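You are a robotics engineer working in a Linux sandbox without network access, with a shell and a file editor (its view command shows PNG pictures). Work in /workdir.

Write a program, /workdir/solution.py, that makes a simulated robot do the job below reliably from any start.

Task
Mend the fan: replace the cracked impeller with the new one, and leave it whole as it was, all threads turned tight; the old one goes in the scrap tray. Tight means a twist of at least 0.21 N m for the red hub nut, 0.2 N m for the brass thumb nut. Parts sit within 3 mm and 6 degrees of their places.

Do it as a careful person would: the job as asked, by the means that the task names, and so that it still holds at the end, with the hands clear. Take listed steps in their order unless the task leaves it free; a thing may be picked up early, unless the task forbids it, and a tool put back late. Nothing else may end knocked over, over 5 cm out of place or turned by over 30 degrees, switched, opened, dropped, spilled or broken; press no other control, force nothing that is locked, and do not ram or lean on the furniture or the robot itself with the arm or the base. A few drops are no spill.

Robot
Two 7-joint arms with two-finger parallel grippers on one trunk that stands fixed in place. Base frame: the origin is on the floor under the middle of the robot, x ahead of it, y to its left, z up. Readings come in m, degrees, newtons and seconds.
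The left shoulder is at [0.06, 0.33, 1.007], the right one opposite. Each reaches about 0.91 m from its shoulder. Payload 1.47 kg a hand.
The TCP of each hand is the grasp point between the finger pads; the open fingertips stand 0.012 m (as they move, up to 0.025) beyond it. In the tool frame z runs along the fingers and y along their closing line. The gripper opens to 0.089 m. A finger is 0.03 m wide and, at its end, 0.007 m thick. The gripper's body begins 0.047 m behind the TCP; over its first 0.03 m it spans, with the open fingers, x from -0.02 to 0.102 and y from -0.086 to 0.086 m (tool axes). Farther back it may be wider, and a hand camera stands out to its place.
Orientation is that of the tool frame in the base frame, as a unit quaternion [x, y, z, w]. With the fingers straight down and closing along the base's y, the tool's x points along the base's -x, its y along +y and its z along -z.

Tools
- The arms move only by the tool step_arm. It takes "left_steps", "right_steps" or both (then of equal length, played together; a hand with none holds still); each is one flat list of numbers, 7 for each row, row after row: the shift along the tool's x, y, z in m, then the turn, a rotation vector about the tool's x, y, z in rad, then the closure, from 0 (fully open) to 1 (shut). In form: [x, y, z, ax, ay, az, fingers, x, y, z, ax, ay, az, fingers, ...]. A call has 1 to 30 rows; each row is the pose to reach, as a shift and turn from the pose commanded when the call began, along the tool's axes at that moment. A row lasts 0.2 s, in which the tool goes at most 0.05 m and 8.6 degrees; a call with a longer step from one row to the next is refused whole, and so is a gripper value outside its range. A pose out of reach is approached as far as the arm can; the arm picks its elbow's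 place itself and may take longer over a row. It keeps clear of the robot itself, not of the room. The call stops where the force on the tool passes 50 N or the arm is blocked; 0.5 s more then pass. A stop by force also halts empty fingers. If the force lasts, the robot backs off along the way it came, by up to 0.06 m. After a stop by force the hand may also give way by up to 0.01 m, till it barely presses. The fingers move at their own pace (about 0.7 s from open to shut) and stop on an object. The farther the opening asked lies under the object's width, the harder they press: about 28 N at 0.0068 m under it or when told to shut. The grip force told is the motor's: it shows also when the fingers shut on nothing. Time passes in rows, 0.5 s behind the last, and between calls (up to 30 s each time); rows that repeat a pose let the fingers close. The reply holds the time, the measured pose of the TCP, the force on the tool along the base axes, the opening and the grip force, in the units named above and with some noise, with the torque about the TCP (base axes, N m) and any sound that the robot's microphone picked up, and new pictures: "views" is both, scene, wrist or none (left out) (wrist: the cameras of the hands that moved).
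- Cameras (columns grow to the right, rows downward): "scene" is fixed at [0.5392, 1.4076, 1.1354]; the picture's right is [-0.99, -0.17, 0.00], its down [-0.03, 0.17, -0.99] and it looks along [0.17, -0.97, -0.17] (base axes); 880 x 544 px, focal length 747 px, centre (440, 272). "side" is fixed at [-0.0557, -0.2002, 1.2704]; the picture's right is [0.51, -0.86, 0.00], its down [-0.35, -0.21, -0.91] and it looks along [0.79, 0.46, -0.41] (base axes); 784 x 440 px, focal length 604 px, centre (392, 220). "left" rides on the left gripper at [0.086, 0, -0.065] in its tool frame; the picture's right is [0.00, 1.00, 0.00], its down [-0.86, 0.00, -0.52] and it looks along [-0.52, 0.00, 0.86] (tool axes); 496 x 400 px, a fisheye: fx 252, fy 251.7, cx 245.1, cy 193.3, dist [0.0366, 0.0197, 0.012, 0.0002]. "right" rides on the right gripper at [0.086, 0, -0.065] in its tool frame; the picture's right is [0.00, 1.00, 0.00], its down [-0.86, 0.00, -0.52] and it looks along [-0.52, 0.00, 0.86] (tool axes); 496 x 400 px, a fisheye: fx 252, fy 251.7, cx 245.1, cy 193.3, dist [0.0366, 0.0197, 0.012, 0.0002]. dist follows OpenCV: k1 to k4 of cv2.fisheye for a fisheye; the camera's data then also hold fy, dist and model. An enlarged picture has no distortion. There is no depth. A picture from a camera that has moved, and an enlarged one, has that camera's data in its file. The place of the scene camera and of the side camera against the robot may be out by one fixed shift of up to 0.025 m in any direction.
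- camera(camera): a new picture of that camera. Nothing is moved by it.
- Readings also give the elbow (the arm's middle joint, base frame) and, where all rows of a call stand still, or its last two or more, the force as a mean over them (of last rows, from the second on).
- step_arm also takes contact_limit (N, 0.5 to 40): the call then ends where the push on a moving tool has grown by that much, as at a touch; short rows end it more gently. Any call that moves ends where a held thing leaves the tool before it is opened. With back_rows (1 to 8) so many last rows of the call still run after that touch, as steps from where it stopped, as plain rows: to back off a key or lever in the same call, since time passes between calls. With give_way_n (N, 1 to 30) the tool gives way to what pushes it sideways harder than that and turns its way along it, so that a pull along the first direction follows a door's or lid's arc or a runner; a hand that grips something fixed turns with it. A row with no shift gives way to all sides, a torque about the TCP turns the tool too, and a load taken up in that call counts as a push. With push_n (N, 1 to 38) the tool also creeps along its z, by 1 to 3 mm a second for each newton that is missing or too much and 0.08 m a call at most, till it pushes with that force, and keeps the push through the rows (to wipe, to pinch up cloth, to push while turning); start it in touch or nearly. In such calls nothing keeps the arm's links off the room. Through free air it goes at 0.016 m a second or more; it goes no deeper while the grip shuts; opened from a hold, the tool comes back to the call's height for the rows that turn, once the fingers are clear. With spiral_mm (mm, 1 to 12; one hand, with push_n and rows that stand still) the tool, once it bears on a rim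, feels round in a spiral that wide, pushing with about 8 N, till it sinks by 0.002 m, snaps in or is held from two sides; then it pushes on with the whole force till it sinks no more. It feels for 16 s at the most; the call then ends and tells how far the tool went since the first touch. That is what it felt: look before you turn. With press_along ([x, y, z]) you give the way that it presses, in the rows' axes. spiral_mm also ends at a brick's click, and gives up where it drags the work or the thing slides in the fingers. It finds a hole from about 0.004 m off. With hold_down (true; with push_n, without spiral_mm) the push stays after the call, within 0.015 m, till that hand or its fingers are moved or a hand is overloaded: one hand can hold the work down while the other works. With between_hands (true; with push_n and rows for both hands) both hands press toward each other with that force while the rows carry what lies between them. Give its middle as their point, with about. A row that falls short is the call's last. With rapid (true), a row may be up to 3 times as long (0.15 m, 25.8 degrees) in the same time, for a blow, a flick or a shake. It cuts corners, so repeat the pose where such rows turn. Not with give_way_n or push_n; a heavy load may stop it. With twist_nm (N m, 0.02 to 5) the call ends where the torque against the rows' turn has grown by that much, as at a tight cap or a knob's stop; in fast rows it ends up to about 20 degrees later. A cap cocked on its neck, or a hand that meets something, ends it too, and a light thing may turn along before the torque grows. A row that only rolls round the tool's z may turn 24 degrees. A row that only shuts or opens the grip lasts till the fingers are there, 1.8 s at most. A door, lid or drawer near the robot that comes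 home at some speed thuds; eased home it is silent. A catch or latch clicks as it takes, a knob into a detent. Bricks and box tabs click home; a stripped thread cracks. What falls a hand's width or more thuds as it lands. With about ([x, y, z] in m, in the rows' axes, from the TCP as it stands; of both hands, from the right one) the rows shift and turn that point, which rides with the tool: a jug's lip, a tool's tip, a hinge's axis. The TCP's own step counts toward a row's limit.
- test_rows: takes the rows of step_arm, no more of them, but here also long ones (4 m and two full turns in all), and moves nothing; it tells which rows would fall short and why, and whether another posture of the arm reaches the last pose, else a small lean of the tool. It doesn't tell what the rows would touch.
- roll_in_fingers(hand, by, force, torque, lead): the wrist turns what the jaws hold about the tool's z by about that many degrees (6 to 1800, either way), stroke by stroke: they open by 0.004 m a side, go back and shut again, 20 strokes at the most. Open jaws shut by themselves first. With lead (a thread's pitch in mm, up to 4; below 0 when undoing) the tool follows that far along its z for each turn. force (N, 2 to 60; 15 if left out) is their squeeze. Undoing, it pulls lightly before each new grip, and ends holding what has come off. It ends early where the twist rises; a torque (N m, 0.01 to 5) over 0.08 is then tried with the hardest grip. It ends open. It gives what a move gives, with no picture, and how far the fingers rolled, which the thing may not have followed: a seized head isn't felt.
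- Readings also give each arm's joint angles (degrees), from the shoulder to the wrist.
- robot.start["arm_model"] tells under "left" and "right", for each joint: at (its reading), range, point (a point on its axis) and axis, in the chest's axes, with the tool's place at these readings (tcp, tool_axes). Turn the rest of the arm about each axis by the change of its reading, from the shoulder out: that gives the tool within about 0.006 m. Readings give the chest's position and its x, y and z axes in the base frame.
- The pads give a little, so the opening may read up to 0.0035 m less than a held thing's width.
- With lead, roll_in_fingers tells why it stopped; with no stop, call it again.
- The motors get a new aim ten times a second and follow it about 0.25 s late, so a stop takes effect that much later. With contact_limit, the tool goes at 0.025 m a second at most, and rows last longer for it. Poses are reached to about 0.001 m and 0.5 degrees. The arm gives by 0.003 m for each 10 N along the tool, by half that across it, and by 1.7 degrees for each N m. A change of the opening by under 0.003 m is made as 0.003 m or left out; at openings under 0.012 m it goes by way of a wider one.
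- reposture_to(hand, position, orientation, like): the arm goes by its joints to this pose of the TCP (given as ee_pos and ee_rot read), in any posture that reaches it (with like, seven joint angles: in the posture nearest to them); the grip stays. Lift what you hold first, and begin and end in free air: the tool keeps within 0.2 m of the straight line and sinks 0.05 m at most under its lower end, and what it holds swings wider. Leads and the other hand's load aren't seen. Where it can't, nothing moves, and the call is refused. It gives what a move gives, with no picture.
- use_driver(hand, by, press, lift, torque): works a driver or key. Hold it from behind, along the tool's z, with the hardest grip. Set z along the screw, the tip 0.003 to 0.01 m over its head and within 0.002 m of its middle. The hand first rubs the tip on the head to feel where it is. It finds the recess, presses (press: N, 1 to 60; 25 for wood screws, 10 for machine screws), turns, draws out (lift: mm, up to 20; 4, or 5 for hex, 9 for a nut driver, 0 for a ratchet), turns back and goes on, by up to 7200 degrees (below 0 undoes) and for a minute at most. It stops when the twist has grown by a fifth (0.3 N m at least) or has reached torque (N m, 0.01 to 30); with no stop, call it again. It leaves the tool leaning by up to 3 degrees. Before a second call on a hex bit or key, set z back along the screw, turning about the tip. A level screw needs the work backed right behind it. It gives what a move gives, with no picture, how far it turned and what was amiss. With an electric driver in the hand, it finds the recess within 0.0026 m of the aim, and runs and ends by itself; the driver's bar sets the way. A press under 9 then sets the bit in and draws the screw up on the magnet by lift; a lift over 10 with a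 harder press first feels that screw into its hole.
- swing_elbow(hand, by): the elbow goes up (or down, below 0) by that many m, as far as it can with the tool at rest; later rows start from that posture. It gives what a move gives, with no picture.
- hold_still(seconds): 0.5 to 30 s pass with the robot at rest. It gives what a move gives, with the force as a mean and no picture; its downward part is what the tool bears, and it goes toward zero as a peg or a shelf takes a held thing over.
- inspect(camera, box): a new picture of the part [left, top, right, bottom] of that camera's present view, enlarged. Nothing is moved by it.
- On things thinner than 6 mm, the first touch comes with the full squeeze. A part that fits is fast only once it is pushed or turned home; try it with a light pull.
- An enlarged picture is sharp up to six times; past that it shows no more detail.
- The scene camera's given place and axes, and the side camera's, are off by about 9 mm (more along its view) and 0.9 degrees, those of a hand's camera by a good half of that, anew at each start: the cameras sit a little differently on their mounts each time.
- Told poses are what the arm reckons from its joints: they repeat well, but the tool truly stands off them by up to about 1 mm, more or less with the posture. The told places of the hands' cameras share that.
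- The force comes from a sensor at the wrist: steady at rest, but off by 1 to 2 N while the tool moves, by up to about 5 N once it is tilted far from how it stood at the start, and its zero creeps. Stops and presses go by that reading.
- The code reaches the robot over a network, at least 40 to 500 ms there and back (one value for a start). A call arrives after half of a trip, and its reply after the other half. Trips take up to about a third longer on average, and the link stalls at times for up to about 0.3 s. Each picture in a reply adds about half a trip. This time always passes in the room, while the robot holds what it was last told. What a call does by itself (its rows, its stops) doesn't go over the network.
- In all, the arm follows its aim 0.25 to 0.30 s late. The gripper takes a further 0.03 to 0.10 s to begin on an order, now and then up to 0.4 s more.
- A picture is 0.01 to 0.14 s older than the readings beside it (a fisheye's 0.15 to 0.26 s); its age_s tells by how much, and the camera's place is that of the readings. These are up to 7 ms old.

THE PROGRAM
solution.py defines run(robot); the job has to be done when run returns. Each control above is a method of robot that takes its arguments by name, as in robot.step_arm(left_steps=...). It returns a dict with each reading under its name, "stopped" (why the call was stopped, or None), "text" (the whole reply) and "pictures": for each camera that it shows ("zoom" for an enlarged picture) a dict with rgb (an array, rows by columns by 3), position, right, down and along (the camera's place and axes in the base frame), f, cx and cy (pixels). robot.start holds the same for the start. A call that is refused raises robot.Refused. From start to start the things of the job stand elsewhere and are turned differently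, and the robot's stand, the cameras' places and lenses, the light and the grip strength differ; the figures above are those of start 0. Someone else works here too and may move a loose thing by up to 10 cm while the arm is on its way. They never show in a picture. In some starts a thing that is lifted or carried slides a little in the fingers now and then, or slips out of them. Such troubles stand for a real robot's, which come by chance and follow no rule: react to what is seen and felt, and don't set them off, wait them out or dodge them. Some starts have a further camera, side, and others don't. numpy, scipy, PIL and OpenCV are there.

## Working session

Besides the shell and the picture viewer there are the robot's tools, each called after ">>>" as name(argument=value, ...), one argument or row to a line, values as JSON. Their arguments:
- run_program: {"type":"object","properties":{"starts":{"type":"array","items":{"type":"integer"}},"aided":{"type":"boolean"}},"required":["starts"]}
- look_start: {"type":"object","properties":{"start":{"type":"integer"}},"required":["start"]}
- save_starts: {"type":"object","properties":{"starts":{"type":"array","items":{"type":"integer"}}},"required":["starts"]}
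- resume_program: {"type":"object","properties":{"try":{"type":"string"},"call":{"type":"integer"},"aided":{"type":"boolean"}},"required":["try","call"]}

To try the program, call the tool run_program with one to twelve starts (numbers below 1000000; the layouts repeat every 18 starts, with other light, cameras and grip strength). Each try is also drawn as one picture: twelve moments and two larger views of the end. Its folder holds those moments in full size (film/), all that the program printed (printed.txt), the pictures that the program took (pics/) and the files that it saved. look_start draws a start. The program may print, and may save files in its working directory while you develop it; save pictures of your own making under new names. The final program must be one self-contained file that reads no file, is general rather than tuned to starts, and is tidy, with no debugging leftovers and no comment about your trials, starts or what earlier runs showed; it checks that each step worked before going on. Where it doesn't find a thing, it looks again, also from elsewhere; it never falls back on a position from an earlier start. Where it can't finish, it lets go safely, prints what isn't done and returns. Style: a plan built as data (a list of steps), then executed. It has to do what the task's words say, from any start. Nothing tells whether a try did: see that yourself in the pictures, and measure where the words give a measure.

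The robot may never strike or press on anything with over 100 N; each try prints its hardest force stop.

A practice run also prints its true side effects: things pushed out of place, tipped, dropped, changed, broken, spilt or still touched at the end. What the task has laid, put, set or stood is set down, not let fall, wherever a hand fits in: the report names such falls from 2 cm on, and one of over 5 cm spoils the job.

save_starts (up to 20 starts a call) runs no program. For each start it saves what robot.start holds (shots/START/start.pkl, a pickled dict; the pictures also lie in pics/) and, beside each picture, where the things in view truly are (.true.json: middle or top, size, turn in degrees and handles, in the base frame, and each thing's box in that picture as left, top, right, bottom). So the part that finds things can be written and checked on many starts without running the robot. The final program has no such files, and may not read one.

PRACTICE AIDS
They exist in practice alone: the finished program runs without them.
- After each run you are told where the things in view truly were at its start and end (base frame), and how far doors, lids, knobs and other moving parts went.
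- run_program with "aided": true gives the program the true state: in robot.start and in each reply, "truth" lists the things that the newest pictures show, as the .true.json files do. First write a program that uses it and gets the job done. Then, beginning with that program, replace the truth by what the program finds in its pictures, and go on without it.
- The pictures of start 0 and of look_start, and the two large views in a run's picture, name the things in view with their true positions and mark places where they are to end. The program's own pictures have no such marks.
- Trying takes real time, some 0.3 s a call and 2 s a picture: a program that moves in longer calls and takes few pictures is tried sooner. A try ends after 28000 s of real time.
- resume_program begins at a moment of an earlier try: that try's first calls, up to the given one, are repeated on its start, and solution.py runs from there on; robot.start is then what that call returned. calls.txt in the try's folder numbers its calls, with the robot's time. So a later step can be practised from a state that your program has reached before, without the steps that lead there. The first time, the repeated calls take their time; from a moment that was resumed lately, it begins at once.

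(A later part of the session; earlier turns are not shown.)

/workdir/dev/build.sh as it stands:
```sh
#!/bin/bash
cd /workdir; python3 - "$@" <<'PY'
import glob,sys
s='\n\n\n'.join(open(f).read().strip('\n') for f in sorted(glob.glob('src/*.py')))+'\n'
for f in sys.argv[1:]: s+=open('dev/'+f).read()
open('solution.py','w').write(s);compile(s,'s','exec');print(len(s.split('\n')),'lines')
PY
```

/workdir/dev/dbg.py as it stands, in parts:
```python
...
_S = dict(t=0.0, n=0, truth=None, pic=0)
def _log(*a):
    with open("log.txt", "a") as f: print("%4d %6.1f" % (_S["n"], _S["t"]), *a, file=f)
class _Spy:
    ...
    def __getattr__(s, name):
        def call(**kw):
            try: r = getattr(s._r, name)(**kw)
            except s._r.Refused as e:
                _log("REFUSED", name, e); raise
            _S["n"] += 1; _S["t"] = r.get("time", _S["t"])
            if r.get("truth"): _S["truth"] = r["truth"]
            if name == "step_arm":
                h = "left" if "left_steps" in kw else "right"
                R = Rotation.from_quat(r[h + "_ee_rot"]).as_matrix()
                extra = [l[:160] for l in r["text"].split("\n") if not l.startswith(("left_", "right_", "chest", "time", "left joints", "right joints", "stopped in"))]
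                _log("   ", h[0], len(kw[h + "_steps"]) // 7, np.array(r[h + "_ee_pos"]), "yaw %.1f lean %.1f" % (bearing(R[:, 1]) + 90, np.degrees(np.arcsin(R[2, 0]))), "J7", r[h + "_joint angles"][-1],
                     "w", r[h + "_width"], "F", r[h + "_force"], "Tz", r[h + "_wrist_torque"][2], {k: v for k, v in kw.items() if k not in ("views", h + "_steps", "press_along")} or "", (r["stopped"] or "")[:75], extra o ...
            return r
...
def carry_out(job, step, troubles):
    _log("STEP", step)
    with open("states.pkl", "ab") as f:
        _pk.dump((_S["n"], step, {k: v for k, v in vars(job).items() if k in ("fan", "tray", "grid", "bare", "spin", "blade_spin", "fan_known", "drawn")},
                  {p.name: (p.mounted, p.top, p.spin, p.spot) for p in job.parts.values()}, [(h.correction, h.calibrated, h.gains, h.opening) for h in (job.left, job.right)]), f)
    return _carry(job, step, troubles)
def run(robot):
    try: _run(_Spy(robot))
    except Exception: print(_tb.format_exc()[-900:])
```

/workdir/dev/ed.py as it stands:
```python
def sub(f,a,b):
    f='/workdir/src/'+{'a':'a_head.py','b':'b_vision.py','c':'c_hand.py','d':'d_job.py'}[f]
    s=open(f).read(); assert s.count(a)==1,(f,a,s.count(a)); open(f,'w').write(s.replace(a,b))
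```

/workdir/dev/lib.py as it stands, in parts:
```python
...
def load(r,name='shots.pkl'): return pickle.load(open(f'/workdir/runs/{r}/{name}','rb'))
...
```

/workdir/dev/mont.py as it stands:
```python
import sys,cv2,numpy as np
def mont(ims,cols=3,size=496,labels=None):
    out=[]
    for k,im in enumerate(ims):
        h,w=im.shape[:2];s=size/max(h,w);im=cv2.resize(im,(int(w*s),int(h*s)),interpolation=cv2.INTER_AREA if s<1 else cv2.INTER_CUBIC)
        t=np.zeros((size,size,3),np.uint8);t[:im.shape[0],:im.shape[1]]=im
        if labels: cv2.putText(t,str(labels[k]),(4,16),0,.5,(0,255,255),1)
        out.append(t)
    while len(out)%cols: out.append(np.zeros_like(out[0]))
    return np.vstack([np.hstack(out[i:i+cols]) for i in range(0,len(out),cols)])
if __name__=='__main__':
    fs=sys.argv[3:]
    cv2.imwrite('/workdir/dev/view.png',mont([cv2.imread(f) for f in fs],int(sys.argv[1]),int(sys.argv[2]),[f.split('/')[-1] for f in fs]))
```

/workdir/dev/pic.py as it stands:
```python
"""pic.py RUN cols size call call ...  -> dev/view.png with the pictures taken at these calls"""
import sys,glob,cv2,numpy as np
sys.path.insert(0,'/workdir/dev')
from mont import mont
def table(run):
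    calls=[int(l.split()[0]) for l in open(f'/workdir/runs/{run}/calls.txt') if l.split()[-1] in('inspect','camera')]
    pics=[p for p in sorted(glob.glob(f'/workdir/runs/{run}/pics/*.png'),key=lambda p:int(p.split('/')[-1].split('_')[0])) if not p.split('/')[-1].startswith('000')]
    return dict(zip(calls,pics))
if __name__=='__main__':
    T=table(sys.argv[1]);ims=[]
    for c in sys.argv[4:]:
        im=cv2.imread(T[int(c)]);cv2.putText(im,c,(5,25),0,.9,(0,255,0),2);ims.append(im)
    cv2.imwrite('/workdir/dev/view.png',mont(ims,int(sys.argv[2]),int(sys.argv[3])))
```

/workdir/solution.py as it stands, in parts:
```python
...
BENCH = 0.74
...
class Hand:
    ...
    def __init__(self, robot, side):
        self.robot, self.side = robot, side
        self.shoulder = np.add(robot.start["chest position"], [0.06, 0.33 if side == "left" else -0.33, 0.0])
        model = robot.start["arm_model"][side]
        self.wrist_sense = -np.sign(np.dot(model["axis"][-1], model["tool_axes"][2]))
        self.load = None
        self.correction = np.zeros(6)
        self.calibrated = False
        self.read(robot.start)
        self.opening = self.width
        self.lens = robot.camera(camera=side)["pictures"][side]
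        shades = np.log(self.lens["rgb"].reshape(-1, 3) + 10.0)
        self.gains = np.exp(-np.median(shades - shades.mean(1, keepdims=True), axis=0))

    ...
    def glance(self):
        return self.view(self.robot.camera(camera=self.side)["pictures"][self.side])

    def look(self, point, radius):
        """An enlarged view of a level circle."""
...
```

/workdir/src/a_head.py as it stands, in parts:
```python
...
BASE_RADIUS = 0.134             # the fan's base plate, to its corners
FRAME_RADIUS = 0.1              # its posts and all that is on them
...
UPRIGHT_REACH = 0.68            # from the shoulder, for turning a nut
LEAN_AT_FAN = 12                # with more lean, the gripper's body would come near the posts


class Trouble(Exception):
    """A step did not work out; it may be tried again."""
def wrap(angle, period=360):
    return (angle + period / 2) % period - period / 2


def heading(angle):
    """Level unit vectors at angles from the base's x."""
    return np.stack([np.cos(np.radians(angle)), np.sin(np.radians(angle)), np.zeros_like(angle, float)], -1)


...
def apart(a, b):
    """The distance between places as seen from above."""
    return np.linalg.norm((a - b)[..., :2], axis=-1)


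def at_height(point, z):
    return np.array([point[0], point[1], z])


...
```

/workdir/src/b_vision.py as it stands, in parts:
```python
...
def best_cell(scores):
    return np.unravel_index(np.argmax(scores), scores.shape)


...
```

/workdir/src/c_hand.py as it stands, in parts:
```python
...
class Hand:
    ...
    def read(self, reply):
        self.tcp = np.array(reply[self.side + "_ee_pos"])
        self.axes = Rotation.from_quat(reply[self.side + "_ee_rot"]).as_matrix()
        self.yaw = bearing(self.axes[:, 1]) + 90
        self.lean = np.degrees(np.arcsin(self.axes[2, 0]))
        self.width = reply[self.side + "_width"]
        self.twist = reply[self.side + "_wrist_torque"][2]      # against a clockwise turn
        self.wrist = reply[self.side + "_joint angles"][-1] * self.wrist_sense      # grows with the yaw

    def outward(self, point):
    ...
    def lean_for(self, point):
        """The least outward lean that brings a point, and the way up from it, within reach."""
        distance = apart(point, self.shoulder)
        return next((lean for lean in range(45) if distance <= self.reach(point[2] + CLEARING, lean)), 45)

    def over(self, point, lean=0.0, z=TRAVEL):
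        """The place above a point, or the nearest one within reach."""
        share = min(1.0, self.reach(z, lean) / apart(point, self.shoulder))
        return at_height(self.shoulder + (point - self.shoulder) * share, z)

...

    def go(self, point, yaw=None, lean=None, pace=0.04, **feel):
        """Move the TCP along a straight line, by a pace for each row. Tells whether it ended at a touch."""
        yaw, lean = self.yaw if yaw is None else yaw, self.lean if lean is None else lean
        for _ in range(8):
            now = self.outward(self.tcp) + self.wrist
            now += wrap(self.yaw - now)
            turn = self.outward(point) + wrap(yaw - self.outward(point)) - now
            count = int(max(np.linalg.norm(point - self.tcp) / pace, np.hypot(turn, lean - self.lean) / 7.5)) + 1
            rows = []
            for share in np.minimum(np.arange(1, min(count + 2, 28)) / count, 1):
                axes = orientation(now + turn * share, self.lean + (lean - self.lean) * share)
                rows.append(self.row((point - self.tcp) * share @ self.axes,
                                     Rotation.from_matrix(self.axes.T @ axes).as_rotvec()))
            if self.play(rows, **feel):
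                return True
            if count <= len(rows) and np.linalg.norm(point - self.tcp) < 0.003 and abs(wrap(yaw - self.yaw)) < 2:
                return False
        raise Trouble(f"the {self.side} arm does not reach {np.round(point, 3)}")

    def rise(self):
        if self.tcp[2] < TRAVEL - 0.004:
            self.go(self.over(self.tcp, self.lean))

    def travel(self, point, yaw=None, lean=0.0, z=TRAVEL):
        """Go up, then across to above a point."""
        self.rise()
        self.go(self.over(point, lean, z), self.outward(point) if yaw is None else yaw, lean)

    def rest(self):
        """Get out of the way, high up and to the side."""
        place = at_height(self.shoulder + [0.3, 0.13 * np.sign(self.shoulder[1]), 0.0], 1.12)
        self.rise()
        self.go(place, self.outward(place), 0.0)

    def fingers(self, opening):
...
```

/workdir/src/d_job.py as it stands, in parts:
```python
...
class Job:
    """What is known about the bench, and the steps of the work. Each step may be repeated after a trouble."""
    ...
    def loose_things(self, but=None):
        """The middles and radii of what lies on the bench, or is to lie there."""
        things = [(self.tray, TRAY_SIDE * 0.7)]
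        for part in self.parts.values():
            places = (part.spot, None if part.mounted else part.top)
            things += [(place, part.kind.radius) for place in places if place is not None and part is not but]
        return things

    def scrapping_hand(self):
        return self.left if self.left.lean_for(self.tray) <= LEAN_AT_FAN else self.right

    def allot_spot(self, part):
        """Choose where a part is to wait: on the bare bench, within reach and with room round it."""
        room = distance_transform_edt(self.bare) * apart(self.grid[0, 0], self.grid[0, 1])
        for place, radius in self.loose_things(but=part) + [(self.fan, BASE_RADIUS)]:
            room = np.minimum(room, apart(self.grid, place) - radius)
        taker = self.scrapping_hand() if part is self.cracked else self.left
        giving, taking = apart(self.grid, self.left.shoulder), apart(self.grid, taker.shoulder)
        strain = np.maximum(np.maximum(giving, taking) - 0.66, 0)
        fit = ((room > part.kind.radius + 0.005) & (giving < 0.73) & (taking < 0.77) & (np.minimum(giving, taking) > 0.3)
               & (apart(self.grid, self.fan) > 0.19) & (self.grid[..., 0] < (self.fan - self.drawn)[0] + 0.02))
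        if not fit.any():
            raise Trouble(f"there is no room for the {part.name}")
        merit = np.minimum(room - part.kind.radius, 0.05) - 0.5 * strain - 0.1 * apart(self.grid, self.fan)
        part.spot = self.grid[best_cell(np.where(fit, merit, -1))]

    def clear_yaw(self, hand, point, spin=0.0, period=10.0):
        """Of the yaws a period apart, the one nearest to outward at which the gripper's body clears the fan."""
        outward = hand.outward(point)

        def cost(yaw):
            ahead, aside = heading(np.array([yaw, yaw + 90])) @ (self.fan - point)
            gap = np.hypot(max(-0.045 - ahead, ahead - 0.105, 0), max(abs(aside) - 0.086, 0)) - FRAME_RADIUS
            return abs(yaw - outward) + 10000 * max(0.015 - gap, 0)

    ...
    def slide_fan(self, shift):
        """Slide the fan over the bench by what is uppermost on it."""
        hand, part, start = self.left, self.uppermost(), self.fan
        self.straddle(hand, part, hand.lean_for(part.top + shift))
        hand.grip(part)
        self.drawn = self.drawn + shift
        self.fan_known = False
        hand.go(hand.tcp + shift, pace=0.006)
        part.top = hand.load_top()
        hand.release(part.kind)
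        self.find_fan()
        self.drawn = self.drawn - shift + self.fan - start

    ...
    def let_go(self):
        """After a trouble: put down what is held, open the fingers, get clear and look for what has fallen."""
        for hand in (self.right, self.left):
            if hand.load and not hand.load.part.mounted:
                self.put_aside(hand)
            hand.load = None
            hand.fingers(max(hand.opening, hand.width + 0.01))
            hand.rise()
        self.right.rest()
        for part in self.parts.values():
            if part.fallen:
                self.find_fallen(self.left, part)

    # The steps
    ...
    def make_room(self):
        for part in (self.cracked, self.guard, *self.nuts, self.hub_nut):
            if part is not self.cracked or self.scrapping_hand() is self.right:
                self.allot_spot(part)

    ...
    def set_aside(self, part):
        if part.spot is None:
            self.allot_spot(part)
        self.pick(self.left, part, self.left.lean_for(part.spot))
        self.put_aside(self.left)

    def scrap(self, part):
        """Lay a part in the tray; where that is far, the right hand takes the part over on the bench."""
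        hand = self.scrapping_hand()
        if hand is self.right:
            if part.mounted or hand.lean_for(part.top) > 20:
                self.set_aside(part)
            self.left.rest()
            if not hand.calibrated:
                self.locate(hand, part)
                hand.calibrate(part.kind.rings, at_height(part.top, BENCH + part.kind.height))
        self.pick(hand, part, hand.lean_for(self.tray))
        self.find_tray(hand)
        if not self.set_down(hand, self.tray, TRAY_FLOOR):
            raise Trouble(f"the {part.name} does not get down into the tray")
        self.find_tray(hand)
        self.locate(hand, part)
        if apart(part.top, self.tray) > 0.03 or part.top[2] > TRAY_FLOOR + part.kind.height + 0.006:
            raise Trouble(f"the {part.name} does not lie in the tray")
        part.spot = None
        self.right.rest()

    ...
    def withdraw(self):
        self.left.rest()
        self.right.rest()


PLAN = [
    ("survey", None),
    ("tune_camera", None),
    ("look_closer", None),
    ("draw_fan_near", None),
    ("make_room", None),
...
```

View /workdir/dev/view.png

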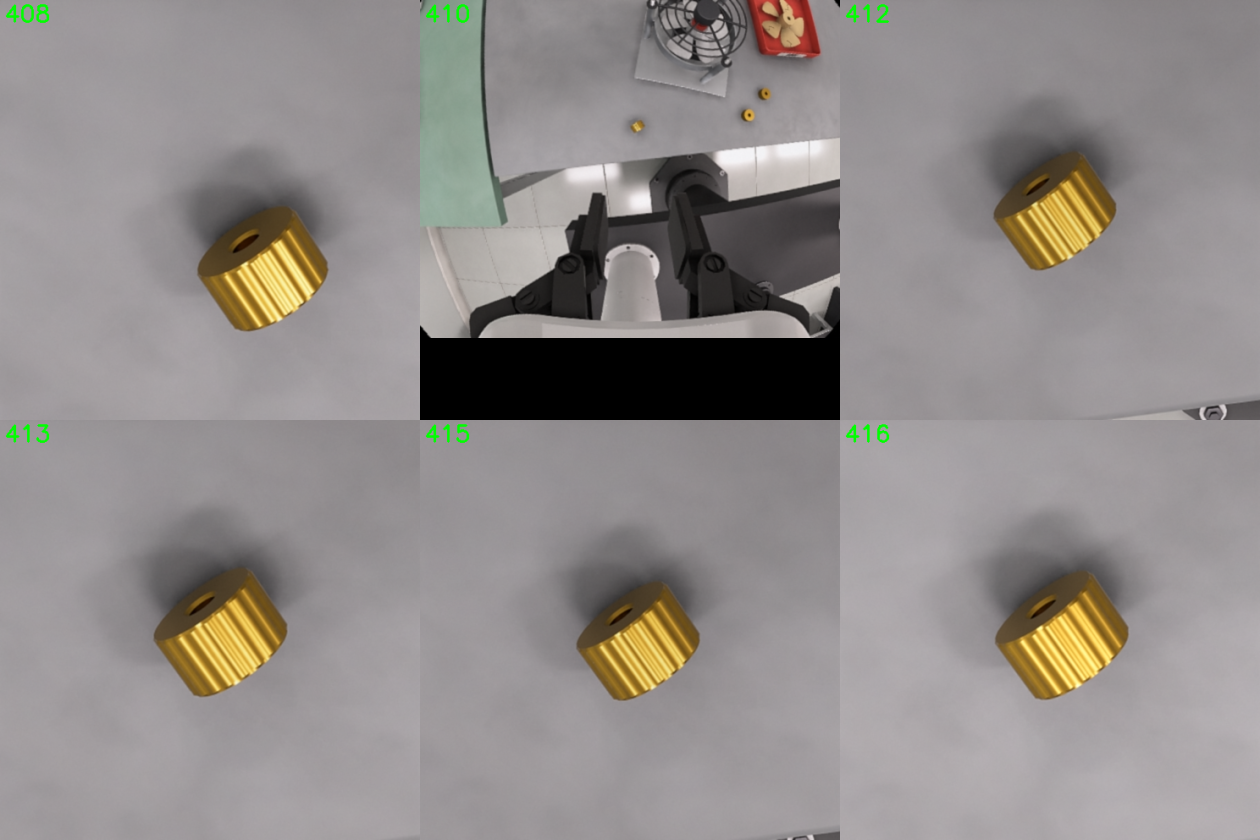

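```bash
cd /workdir/dev; cat > edit3.py <<'EOF'
from ed import sub
sub('a','''LEAN_AT_FAN = 12                # with more lean, the gripper's body would come near the posts
''','''LEAN_AT_FAN = 12                # with more lean, the gripper's body would come near the posts
LEAN_AT_TRAY = 26               # where the left hand would need more, the right one takes over
REST_POSTURE = [-21, 0, 0, 100, 0, 90, 0]
''')
sub('c','''        self.wrist = reply[self.side + "_joint angles"][-1] * self.wrist_sense      # grows with the yaw
''','''        self.upper_arm = reply[self.side + "_joint angles"][2]                      # its roll, which drifts
        self.wrist = reply[self.side + "_joint angles"][-1] * self.wrist_sense      # grows with the yaw
''')
sub('c','def go(self, point, yaw=None, lean=None, pace=0.04, **feel):','def go(self, point, yaw=None, lean=None, pace=0.04, slack=0.003, **feel):')
sub('c','np.linalg.norm(point - self.tcp) < 0.003 and abs(wrap(yaw - self.yaw)) < 2:','np.linalg.norm(point - self.tcp) < slack and abs(wrap(yaw - self.yaw)) < 2:')
sub('c','''        self.rise()
        self.go(self.over(point, lean, z)''','''        if abs(self.upper_arm) > 75:
            self.rest()
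        self.rise()
        self.go(self.over(point, lean, z)''')
sub('c','''        """Get out of the way, high up and to the side."""
        place = at_height(self.shoulder + [0.3, 0.13 * np.sign(self.shoulder[1]), 0.0], 1.12)
        self.rise()
        self.go(place, self.outward(place), 0.0)
''','''        """Get out of the way, high up and to the side, and unwind the shoulder there."""
        place = at_height(self.shoulder + [0.42, 0.16 * np.sign(self.shoulder[1]), 0.0], 1.12)
        self.rise()
        self.go(place, self.outward(place), 0.0)
        if abs(self.upper_arm) > 25:
            self.read(self.robot.reposture_to(hand=self.side, position=place.tolist(), like=REST_POSTURE,
                                              orientation=Rotation.from_matrix(self.axes).as_quat().tolist()))
''')
sub('d','hand.go(hand.tcp + shift, pace=0.006)','hand.go(hand.tcp + shift, pace=0.006, slack=0.015)')
sub('d','''        self.right.rest()
        views, guards''','''        self.withdraw()
        views, guards''')
sub('d','''        self.left.rest()
        self.right.rest()


PLAN''','''        self.right.rest()
        self.left.rest()


PLAN''')
sub('d','''    def scrapping_hand(self):
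        return self.left if self.left.lean_for(self.tray) <= LEAN_AT_FAN else self.right

    def allot_spot(self, part):
        """Choose where a part is to wait: on the bare bench, within reach and with room round it."""
        room = distance_transform_edt(self.bare) * apart(self.grid[0, 0], self.grid[0, 1])
        for place, radius in self.loose_things(but=part) + [(self.fan, BASE_RADIUS)]:
            room = np.minimum(room, apart(self.grid, place) - radius)
        taker = self.scrapping_hand() if part is self.cracked else self.left
        giving, taking = apart(self.grid, self.left.shoulder), apart(self.grid, taker.shoulder)
        strain = np.maximum(np.maximum(giving, taking) - 0.66, 0)
        fit = ((room > part.kind.radius + 0.005) & (giving < 0.73) & (taking < 0.77) & (np.minimum(giving, taking) > 0.3)
               & (apart(self.grid, self.fan) > 0.19) & (self.grid[..., 0] < (self.fan - self.drawn)[0] + 0.02))
        if not fit.any():
            raise Trouble(f"there is no room for the {part.name}")
        merit = np.minimum(room - part.kind.radius, 0.05) - 0.5 * strain - 0.1 * apart(self.grid, self.fan)
        part.spot = self.grid[best_cell(np.where(fit, merit, -1))]

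    def clear_yaw(self, hand, point, spin=0.0, period=10.0):
        """Of the yaws a period apart, the one nearest to outward at which the gripper's body clears the fan."""
        outward = hand.outward(point)

        def cost(yaw):
            ahead, aside = heading(np.array([yaw, yaw + 90])) @ (self.fan - point)
            gap = np.hypot(max(-0.045 - ahead, ahead - 0.105, 0), max(abs(aside) - 0.086, 0)) - FRAME_RADIUS
''','''    def best_spot(self, part, taker, nearest=0.3):
        """The best place for a part to wait for a hand, or None: on the bare bench, in reach, with room round it."""
        room = distance_transform_edt(self.bare) * apart(self.grid[0, 0], self.grid[0, 1])
        for place, radius in self.loose_things(but=part) + [(self.fan, BASE_RADIUS)]:
            room = np.minimum(room, apart(self.grid, place) - radius)
        giving, taking = apart(self.grid, self.left.shoulder), apart(self.grid, taker.shoulder)
        fit = ((room > part.kind.radius + 0.005) & (giving < 0.73) & (taking < 0.77)
               & (apart(self.grid, self.fan) > 0.19) & (self.grid[..., 0] < (self.fan - self.drawn)[0] + 0.02)
               & (np.minimum(giving, taking) > nearest))
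        strain = np.maximum(np.maximum(giving, taking) - 0.66, 0)
        merit = np.minimum(room - part.kind.radius, 0.05) - 0.5 * strain - 0.1 * apart(self.grid, self.fan)
        return self.grid[best_cell(np.where(fit, merit, -1))] if fit.any() else None

    def scrapping_hand(self):
        """The left hand, unless the tray is far for it and there is a spot where the right one can take over."""
        far = self.left.lean_for(self.tray) > LEAN_AT_TRAY
        return self.right if far and self.best_spot(self.cracked, self.right) is not None else self.left

    def allot_spot(self, part):
        if part is self.cracked:
            part.spot = self.best_spot(part, self.scrapping_hand(), LEANING_ROOM)
        else:
            part.spot = self.best_spot(part, self.left)
        if part.spot is None:
            raise Trouble(f"there is no room for the {part.name}")

    def clear_yaw(self, hand, point, lean, spin=0.0, period=10.0):
        """Of the yaws a period apart, the one nearest to outward at which the gripper's body clears the fan."""
        outward, behind = hand.outward(point), 0.045 + 0.1 * np.sin(np.radians(lean))

        def cost(yaw):
            ahead, aside = heading(np.array([yaw, yaw + 90])) @ (self.fan - point)
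            gap = np.hypot(max(-behind - ahead, ahead - 0.105, 0), max(abs(aside) - 0.086, 0)) - FRAME_RADIUS
''')
EOF
echo; grep -n "clear_yaw" ../src/d_job.py; python3 - <<'EOF'
import numpy as np
# wrist distance from the shoulder for leaned picks on the bench
for lean in (0,15,26,35):
    s,c=np.sin(np.radians(lean)),np.cos(np.radians(lean))
    print(lean,[round(float(np.hypot(d-.247*s-.076*c,.785+.247*c-.076*s-1.007)),3) for d in (.3,.35,.4,.45,.5)])
EOF
cat spots.py | head -50
```

```text
176:    def clear_yaw(self, hand, point, spin=0.0, period=10.0):
207:        yaw = self.clear_yaw(hand, part.top, *((part.spin + 60, 120) if part.kind is GUARD else ()))
233:        top, yaw = at_height(place, floor + part.kind.height), self.clear_yaw(hand, place)
0 [0.225, 0.275, 0.325, 0.375, 0.425]
15 [0.163, 0.213, 0.263, 0.313, 0.363]
26 [0.128, 0.177, 0.226, 0.275, 0.325]
35 [0.115, 0.159, 0.206, 0.254, 0.303]
from sv import *
class FH(Hand):
    def __init__(s,side): s.shoulder=np.array([.06,.33 if side=='left' else -.33,1.007]);s.side=side
ims=[]
SP={0:-47,2:-137,3:-31,4:-103,6:-107,8:-109,12:-97,13:-65,14:-138,17:-86}
for r in runs:
    V=views(r);n=int(r.split('start')[1])
    import lib
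    lib.Hand=lambda rb,side:FH(side)
    J=Job(None);it=iter(V);J.right.rest=lambda:None;J.left.go=lambda *a:None;J.left.glance=lambda:next(it)
    J.survey();J.settle_fan(J.guard.top,SP[n])
    def slide(sh): J.drawn=J.drawn+sh;J.settle_fan(J.fan+sh,J.spin)
    J.slide_fan=slide
    J.draw_fan_near()
    try: J.make_room()
    except Trouble as e: print(e)
    print(n,'drawn',J.drawn[:2],'tray lean',J.left.lean_for(J.tray),J.right.lean_for(J.tray),'new',J.left.lean_for(J.new.top),[(p.name[:3],J.left.lean_for(p.spot),int(J.clear_yaw(J.left,p.spot)-J.left.outward(p.spot))) for p in J.parts.values() if p.spot is not None],J.right.lean_for(J.cracked.spot) if J.cracked.spot is not None else '')
    grid=plane_grid(np.array([0.55,0.15,BENCH]),.55,.0025)
    k=np.argmin([np.abs(grid[...,1]-v.origin[1]) for v in V],0)
    im=bgr(np.choose(k[...,None],[v.colours(grid)[0] for v in V]));b=np.kron(J.bare,np.ones((2,2)))[:441,:441]>0;im[b,0]=np.minimum(im[b,0].astype(int)+60,255)
    px=lambda p:(int((p[1]+.4)/.0025),int(p[0]/.0025))
    for p in J.parts.values():
        if p.spot is not None: cv2.circle(im,px(p.spot),int(p.kind.radius/.0025),(0,255,0),1)
    cv2.circle(im,px(J.fan),int(.134/.0025),(0,255,255),1);cv2.circle(im,px(J.tray),4,(0,255,255),1)
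    ims.append(im[::-1,::-1][80:340].copy())
cv2.imwrite('view.png',np.vstack([np.hstack((ims+[ims[0]*0]*2)[k:k+4]) for k in(0,4,8)]))
```

```bash
cd /workdir/dev; cat >> edit3.py <<'EOF'
sub('a','REST_POSTURE =','LEANING_ROOM = 0.42             # the tool does not lean at the bench any nearer to the shoulder\nREST_POSTURE =')
sub('d','self.clear_yaw(hand, part.top, *((','self.clear_yaw(hand, part.top, lean, *((')
sub('d','self.clear_yaw(hand, place)','self.clear_yaw(hand, place, hand.load.lean)')
sub('d','self.best_spot(self.cracked, self.right) is not None','self.best_spot(self.cracked, self.right, LEANING_ROOM) is not None')
sub('d','''        for part in (self.cracked, self.guard, *self.nuts, self.hub_nut):
            if part is not self.cracked or self.scrapping_hand() is self.right:
                self.allot_spot(part)
''','''        if self.left.lean_for(self.tray) > LEAN_AT_FAN:
            self.allot_spot(self.cracked)
        for part in (self.guard, *self.nuts, self.hub_nut):
            self.allot_spot(part)
''')
sub('d','''        """Lay a part in the tray; where that is far, the right hand takes the part over on the bench."""
        hand = self.scrapping_hand()
        if hand is self.right:
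            if part.mounted or hand.lean_for(part.top) > 20:
                self.set_aside(part)
            self.left.rest()
''','''        """Lay a part in the tray. Where that is far, the part is first set down and then taken at a slant."""
        if part.mounted and self.left.lean_for(self.tray) > LEAN_AT_FAN:
            self.set_aside(part)
        hand = self.scrapping_hand()
        if hand is self.right:
            if hand.lean_for(part.top) > 20:
                part.spot = None
                self.set_aside(part)
            self.left.rest()
''')
EOF
python3 edit3.py; cat > spots2.py <<'EOF'
from lib import *
import lib
class FH(Hand):
    def __init__(s,rb,side): s.shoulder=np.array([.06,.33 if side=='left' else -.33,1.007]);s.side=side
lib.Hand=FH
def states(run):
    out=[]
    with open(f'/workdir/runs/{run}/states.pkl','rb') as f:
        while True:
            try: out.append(pickle.load(f))
            except EOFError: return out
def restore(J,s):
    vars(J).update(s[2])
    for k,(m,t,sp,spot) in s[3].items(): p=J.parts[k];p.mounted,p.top,p.spin,p.spot=m,t,sp,spot
if __name__=='__main__':
  ims=[];seen={}
  for f in sorted(glob.glob('/workdir/runs/0*/states.pkl')):
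    run=f.split('/')[-2];S=[s for s in states(run) if s[1][0]=='make_room']
    if S and int(run[:3])>=15: seen[int(run.split('start')[1])%18]=(run,S[0])
  for n in sorted(seen):
    run,s=seen[n];J=Job(None);restore(J,s)
    try: J.make_room()
    except Trouble as e: print(e)
    print(n,'drawn',J.drawn[:2].round(2),'tray lean',J.left.lean_for(J.tray),J.right.lean_for(J.tray),J.scrapping_hand().side,'new',J.left.lean_for(J.new.top),[(p.name[:3],round(float(apart(p.spot,J.left.shoulder)),2),int(J.clear_yaw(J.left,p.spot,J.left.lean_for(J.tray) if p is J.cracked else 0)-J.left.outward(p.spot))) for p in J.parts.values() if p.spot is not None])
    im=np.dstack([cv2.resize(J.bare.astype(np.uint8)*120,None,fx=2,fy=2,interpolation=0)]*3)
    px=lambda p:(int((p[1]+.4)/.0025),int(p[0]/.0025))
    for p in J.parts.values():
        if p.spot is not None: cv2.circle(im,px(p.spot),int(p.kind.radius/.0025),(0,255,0),2)
    cv2.circle(im,px(J.fan),int(.134/.0025),(0,255,255),2);cv2.circle(im,px(J.tray),40,(0,0,255),2);cv2.circle(im,px(J.new.top),25,(255,255,255),2)
    im=im[::-1,::-1][110:330].copy();cv2.putText(im,str(n),(5,25),0,.9,(255,255,0),2);ims.append(cv2.resize(im,None,fx=.6,fy=.6))
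  cv2.imwrite('view.png',np.vstack([np.hstack((ims+[ims[0]*0]*5)[k:k+5]) for k in range(0,len(ims),5)]))
EOF
python3 spots2.py
```

```text
0 drawn [0. 0.] tray lean 27 18 right new 0 [('fir', 0.53, -69), ('sec', 0.66, -30), ('thi', 0.49, 86), ('gua', 0.6, -1), ('hub', 0.57, -58), ('cra', 0.71, 0)]
1 drawn [-0.06  0.  ] tray lean 29 0 right new 2 [('fir', 0.48, 26), ('sec', 0.5, -1), ('thi', 0.54, 1), ('gua', 0.65, 1), ('hub', 0.44, 101), ('cra', 0.61, -3)]
2 drawn [-0.03  0.01] tray lean 35 0 right new 0 [('fir', 0.57, -55), ('sec', 0.43, -4), ('thi', 0.66, -28), ('gua', 0.59, 0), ('hub', 0.47, 0), ('cra', 0.42, 42)]
3 drawn [0. 0.] tray lean 12 3 left new 0 [('fir', 0.43, 23), ('sec', 0.58, -36), ('thi', 0.46, -5), ('gua', 0.69, -2), ('hub', 0.57, 33)]
4 drawn [-0.07  0.05] tray lean 0 0 left new 0 [('fir', 0.64, 31), ('sec', 0.42, 119), ('thi', 0.62, -41), ('gua', 0.5, 3), ('hub', 0.66, -4)]
5 drawn [0. 0.] tray lean 1 0 left new 0 [('fir', 0.41, -59), ('sec', 0.54, -22), ('thi', 0.3, 123), ('gua', 0.39, 3), ('hub', 0.63, -3)]
6 drawn [0. 0.] tray lean 3 0 left new 0 [('fir', 0.5, -3), ('sec', 0.58, 28), ('thi', 0.41, 29), ('gua', 0.68, 4), ('hub', 0.56, -31)]
there is no room for the guard
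7 drawn [-0.03  0.01] tray lean 22 3 left new 0 [('cra', 0.54, 3)]
8 drawn [0. 0.] tray lean 9 0 left new 0 [('fir', 0.33, 53), ('sec', 0.53, -43), ('thi', 0.32, 4), ('gua', 0.42, 2), ('hub', 0.3, -4)]
there is no room for the guard
9 drawn [0. 0.] tray lean 19 0 left new 0 [('cra', 0.46, -4)]
10 drawn [0. 0.] tray lean 0 0 left new 0 [('fir', 0.32, 57), ('sec', 0.48, -46), ('thi', 0.41, -67), ('gua', 0.43, -4), ('hub', 0.3, -4)]
11 drawn [0. 0.] tray lean 0 0 left new 0 [('fir', 0.36, -82), ('sec', 0.41, -37), ('thi', 0.57, 36), ('gua', 0.42, 2), ('hub', 0.6, -3)]
12 drawn [-0.09  0.03] tray lean 45 0 right new 10 [('fir', 0.47, 26), ('sec', 0.5, -1), ('thi', 0.46, 1), ('gua', 0.65, 0), ('hub', 0.52, 74), ('cra', 0.64, 12)]
13 drawn [-0.02  0.  ] tray lean 36 0 right new 0 [('fir', 0.62, 41), ('sec', 0.67, -32), ('thi', 0.42, 76), ('gua', 0.47, -1), ('hub', 0.62, 4), ('cra', 0.54, 0)]
14 drawn [0. 0.] tray lean 9 0 left new 0 [('fir', 0.5, -21), ('sec', 0.4, -89), ('thi', 0.42, -47), ('gua', 0.42, -1), ('hub', 0.58, 0)]
15 drawn [0. 0.] tray lean 12 0 left new 0 [('fir', 0.48, -18), ('sec', 0.41, 51), ('thi', 0.43, -103), ('gua', 0.5, 4), ('hub', 0.39, 80)]
16 drawn [-0.03  0.  ] tray lean 17 0 left new 0 [('fir', 0.4, -83), ('sec', 0.5, -15), ('thi', 0.44, -112), ('gua', 0.59, -4), ('hub', 0.44, -1), ('cra', 0.43, -3)]
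17 drawn [0. 0.] tray lean 0 0 left new 0 [('fir', 0.37, -75), ('sec', 0.43, -31), ('thi', 0.55, -48), ('gua', 0.46, 4), ('hub', 0.61, 31)]
```

View /workdir/dev/view.png

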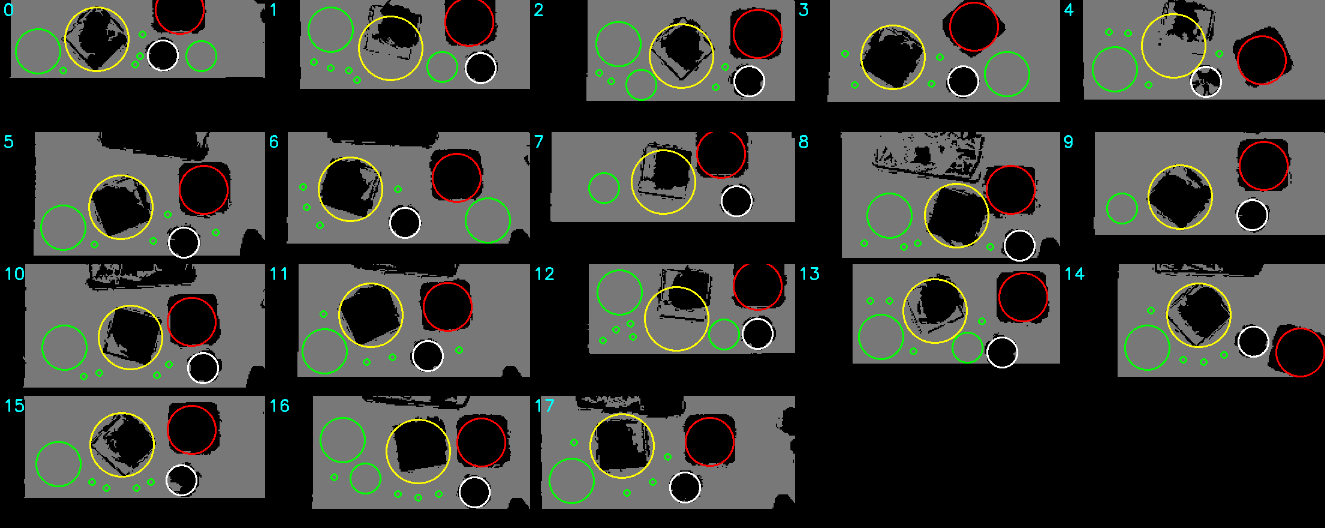

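```bash
cd /workdir/dev; cat > edit4.py <<'EOF'
from ed import sub
sub('a','''LEAN_AT_FAN = 12                # with more lean, the gripper's body would come near the posts
LEAN_AT_TRAY = 26               # where the left hand would need more, the right one takes over
LEANING_ROOM = 0.42             # the tool does not lean at the bench any nearer to the shoulder
''','''LEAN_AT_FAN = 30                # with more lean, the gripper's body would come near the posts
''')
sub('d','def best_spot(self, part, taker, nearest=0.3):','def best_spot(self, part, taker):')
sub('d','> nearest))','> 0.3))')
sub('d','> LEAN_AT_TRAY','> LEAN_AT_FAN')
sub('d','self.right, LEANING_ROOM) is not None','self.right) is not None')
sub('d','''        if part is self.cracked:
            part.spot = self.best_spot(part, self.scrapping_hand(), LEANING_ROOM)
        else:
            part.spot = self.best_spot(part, self.left)
''','''        part.spot = self.best_spot(part, self.scrapping_hand() if part is self.cracked else self.left)
''')
sub('d','''        if self.left.lean_for(self.tray) > LEAN_AT_FAN:
            self.allot_spot(self.cracked)
''','''        if self.scrapping_hand() is self.right:
            self.allot_spot(self.cracked)
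        if self.best_spot(self.guard, self.left) is None:
            self.cracked.spot = None
''')
sub('d','''        """Lay a part in the tray. Where that is far, the part is first set down and then taken at a slant."""
        if part.mounted and self.left.lean_for(self.tray) > LEAN_AT_FAN:
            self.set_aside(part)
        hand = self.scrapping_hand()
        if hand is self.right:
            if hand.lean_for(part.top) > 20:
                part.spot = None
                self.set_aside(part)
''','''        """Lay a part in the tray; where that is far, the right hand takes the part over on the bench."""
        hand = self.scrapping_hand()
        if hand is self.right:
            if part.mounted or hand.lean_for(part.top) > 20:
                self.set_aside(part)
''')
EOF
python3 edit4.py; python3 spots2.py | cut -c1-170
cat > mkres.py <<'EOF'
"""mkres.py RUN CALL [extra.py]: solution.py that restores the job's state of a logged try at the step that holds CALL"""
import sys,pickle,base64,zlib,subprocess
run,call=sys.argv[1],int(sys.argv[2])
S=[]
with open(f'/workdir/runs/{run}/states.pkl','rb') as f:
    while True:
        try: S.append(pickle.load(f))
        except EOFError: break
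s=[x for x in S if x[0]<=call][-1];print('state at',s[0],s[1])
st=pickle.load(open(f'/workdir/shots/{int(run.split("start")[1])%18}/start.pkl','rb'))
blob=base64.b64encode(zlib.compress(pickle.dumps((s,st['arm_model'])))).decode()
code=f'''
import base64 as _b64, zlib as _zl
_STATE,_MODEL=_pk.loads(_zl.decompress(_b64.b64decode("{blob}")))
def _restore(robot):
    robot.start["arm_model"]=_MODEL
    job=Job(robot);s=_STATE
    vars(job).update(s[2])
    for k,(m,t,sp,spot) in s[3].items(): p=job.parts[k];p.mounted,p.top,p.spin,p.spot=m,t,sp,spot
    for h,x in zip((job.left,job.right),s[4]): h.correction,h.calibrated,h.gains=x[:3]
    return job,PLAN.index(s[1])
def _finish(job,robot,first,last=None):
    for step in PLAN[first:last]:
        if not carry_out(job,step,(Trouble,robot.Refused)): print("Not done",step);return
    print("done")
def _main(robot):
    job,k=_restore(robot);_finish(job,robot,k)
'''
if len(sys.argv)>3: code+=open(sys.argv[3]).read()
code+='''
def run(robot):
    try: _main(_Spy(robot))
    except Exception: print(_tb.format_exc()[-900:])
'''
open('/workdir/dev/_res.py','w').write(code)
subprocess.run(['/workdir/dev/build.sh','dbg.py','_res.py'])
EOF
python3 - <<'EOF'
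s=open('/workdir/dev/dbg.py').read()
s=s.replace('''"J7", r[h + "_joint angles"][-1],''','''"J", r[h + "_joint angles"][2], r[h + "_joint angles"][-1],''')
s=s.replace('''            if name == "step_arm":''','''            if name == "reposture_to": _log("reposture", kw["hand"], r[kw["hand"] + "_joint angles"], r["stopped"])
            if name == "step_arm":''')
open('/workdir/dev/dbg.py','w').write(s)
EOF
cat > x3.py <<'EOF'
def _main(robot):
    job,k=_restore(robot);h=job.left;nut=job.nuts[0]
    def truth():
        h.glance();return min([t for t in _S["truth"] if t["name"]=="brass thumb nut"],key=lambda t:np.hypot(t["centre"][0]-.362,t["centre"][1]-.283))
    t=truth();print(t)
    c=np.array([*t["centre"][:2],BENCH+.0125])
    for d in (0,90,180,-90):
        y=h.outward(c)+d*.8
        h.go(at_height(c-.086*heading(y),.94),y,0.);h.look(c,.03)
        h.go(at_height(c,.80),y,0.);h.look(c,.02);h.rise()
EOF
python3 mkres.py 017_start10 408 x3.py
```

```text
0 drawn [0. 0.] tray lean 27 18 left new 0 [('fir', 0.53, -69), ('sec', 0.66, -30), ('thi', 0.66, 0), ('gua', 0.6, -1), ('hub', 0.49, 86)]
1 drawn [-0.06  0.  ] tray lean 29 0 left new 2 [('fir', 0.48, 26), ('sec', 0.61, -36), ('thi', 0.5, -1), ('gua', 0.65, 1), ('hub', 0.61, 1)]
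2 drawn [-0.03  0.01] tray lean 35 0 right new 0 [('fir', 0.57, -55), ('sec', 0.43, -4), ('thi', 0.66, -28), ('gua', 0.59, 0), ('hub', 0.47, 0), ('cra', 0.42, 42)]
3 drawn [0. 0.] tray lean 12 3 left new 0 [('fir', 0.43, 23), ('sec', 0.58, -36), ('thi', 0.46, -5), ('gua', 0.69, -2), ('hub', 0.57, 33)]
4 drawn [-0.07  0.05] tray lean 0 0 left new 0 [('fir', 0.64, 31), ('sec', 0.42, 119), ('thi', 0.62, -41), ('gua', 0.5, 3), ('hub', 0.66, -4)]
5 drawn [0. 0.] tray lean 1 0 left new 0 [('fir', 0.41, -59), ('sec', 0.54, -22), ('thi', 0.3, 123), ('gua', 0.39, 3), ('hub', 0.63, -3)]
6 drawn [0. 0.] tray lean 3 0 left new 0 [('fir', 0.5, -3), ('sec', 0.58, 28), ('thi', 0.41, 29), ('gua', 0.68, 4), ('hub', 0.56, -31)]
7 drawn [-0.03  0.01] tray lean 22 3 left new 0 [('fir', 0.59, -42), ('sec', 0.45, 103), ('thi', 0.64, -34), ('gua', 0.54, 0), ('hub', 0.54, -63)]
8 drawn [0. 0.] tray lean 9 0 left new 0 [('fir', 0.33, 53), ('sec', 0.53, -43), ('thi', 0.32, 4), ('gua', 0.42, 2), ('hub', 0.3, -4)]
9 drawn [0. 0.] tray lean 19 0 left new 0 [('fir', 0.5, 6), ('sec', 0.6, -17), ('thi', 0.55, -35), ('gua', 0.46, -4), ('hub', 0.37, 97)]
10 drawn [0. 0.] tray lean 0 0 left new 0 [('fir', 0.32, 57), ('sec', 0.48, -46), ('thi', 0.41, -67), ('gua', 0.43, -4), ('hub', 0.3, -4)]
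11 drawn [0. 0.] tray lean 0 0 left new 0 [('fir', 0.36, -82), ('sec', 0.41, -37), ('thi', 0.57, 36), ('gua', 0.42, 2), ('hub', 0.6, -3)]
12 drawn [-0.09  0.03] tray lean 45 0 right new 10 [('fir', 0.47, 26), ('sec', 0.5, -1), ('thi', 0.46, 1), ('gua', 0.65, 0), ('hub', 0.52, 74), ('cra', 0.64, 12)]
13 drawn [-0.02  0.  ] tray lean 36 0 right new 0 [('fir', 0.62, 41), ('sec', 0.67, -32), ('thi', 0.42, 76), ('gua', 0.47, -1), ('hub', 0.62, 4), ('cra', 0.54, 0)]
14 drawn [0. 0.] tray lean 9 0 left new 0 [('fir', 0.5, -21), ('sec', 0.4, -89), ('thi', 0.42, -47), ('gua', 0.42, -1), ('hub', 0.58, 0)]
15 drawn [0. 0.] tray lean 12 0 left new 0 [('fir', 0.48, -18), ('sec', 0.41, 51), ('thi', 0.43, -103), ('gua', 0.5, 4), ('hub', 0.39, 80)]
16 drawn [-0.03  0.  ] tray lean 17 0 left new 0 [('fir', 0.42, 68), ('sec', 0.5, -15), ('thi', 0.45, 19), ('gua', 0.58, 0), ('hub', 0.41, -80)]
17 drawn [0. 0.] tray lean 0 0 left new 0 [('fir', 0.37, -75), ('sec', 0.43, -31), ('thi', 0.55, -48), ('gua', 0.46, 4), ('hub', 0.61, 31)]
1274 lines
state at 391 ('put_on', 'first thumb nut')
```

>>> resume_program(
  try="017_start10",
  call=408,
  aided=true,
)

```text
start 10: the program ran to its end; ended at 766 s after 24 calls; force stops 0; side effects: none; picture: runs/021_start10/film.png
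truly, at the start (base frame, m): fan motor middle [0.524, 0.16, 0.806], turned -17.0 degrees; new impeller middle [0.398, -0.143, 0.754], turned 120.0 degrees; fan guard middle [0.526, 0.169, 0.866], turned -17.0 degrees; red hub nut middle [0.524, 0.16, 0.835], turned -17.0 degrees; brass thumb nut middle [0.548, 0.241, 0.867], turned -17.0 degrees; brass thumb nut middle [0.442, 0.141, 0.867], turned -17.0 degrees; brass thumb nut middle [0.581, 0.099, 0.867], turned -17.0 degrees; cracked impeller middle [0.523, 0.16, 0.814], turned -17.0 degrees; scrap top [0.586, -0.095, 0.744], turned -90.0 degrees; scrap tray middle [0.586, -0.095, 0.755], turned -90.0 degrees
truly, at the end (base frame, m): fan motor middle [0.524, 0.16, 0.806], turned -16.0 degrees; new impeller middle [0.523, 0.16, 0.814], turned 125.0 degrees; fan guard middle [0.527, 0.169, 0.866], turned -16.0 degrees; red hub nut middle [0.524, 0.16, 0.835], turned -71.0 degrees; brass thumb nut middle [0.41, -0.001, 0.747], turned -129.0 degrees; brass thumb nut middle [0.365, 0.049, 0.747], turned -158.0 degrees; brass thumb nut middle [0.362, 0.283, 0.753], turned -64.0 degrees; cracked impeller middle [0.586, -0.095, 0.758], turned -36.0 degrees; scrap top [0.586, -0.095, 0.744], turned -90.0 degrees; yellow lead middle [0.432, -0.49, 0.743]; yellow plug middle [0.56, -0.46, 0.748], turned -90.0 degrees; yellow plug middle [0.56, -0.52, 0.748], turned -90.0 degrees
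{'name': 'brass thumb nut', 'centre': [0.362, 0.283, 0.753], 'size': [0.025, 0.025, 0.015], 'yaw': -64.0, 'tilt': 90, 'foot_top_z': [0.737, 0.768]}
```

```bash
cd /workdir/dev; r=021_start10; python3 pic.py $r 4 330 $(awk '$NF=="inspect"{print $1}' ../runs/$r/calls.txt | tail -8); ls ../runs/$r/pics | head; tail -25 ../runs/$r/calls.txt | head -5
```

```text
458_zoom.json
458_zoom.png
459_left.json
459_left.png
460_right.json
460_right.png
461_left.json
461_left.png
464_zoom.json
464_zoom.png
408 737.1 s inspect
409 737.2 s camera
410 737.4 s camera
411 737.5 s camera
412 738.9 s step_armTraceback (most recent call last):
  File "/workdir/dev/pic.py", line 12, in <module>
    im=cv2.imread(T[int(c)]);cv2.putText(im,c,(5,25),0,.9,(0,255,0),2);ims.append(im)
                  ~^^^^^^^^
KeyError: 413
```

View /workdir/dev/view.png

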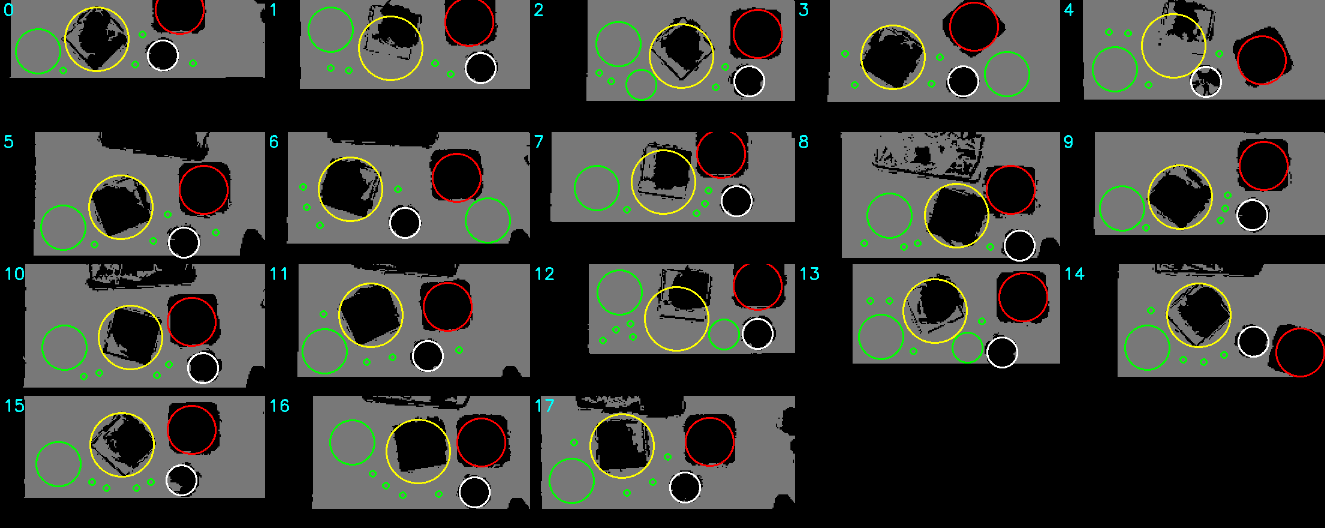

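```bash
cd /workdir/dev; python3 - <<'EOF'
s=open('pic.py').read()
s=s.replace("    return dict(zip(calls,pics))","    return dict(zip(calls[::-1],pics[::-1]))")
open('pic.py','w').write(s)
EOF
r=021_start10; python3 pic.py $r 4 330 $(awk '$NF=="inspect"{print $1}' ../runs/$r/calls.txt | tail -8)
```

```text
(no output)
```

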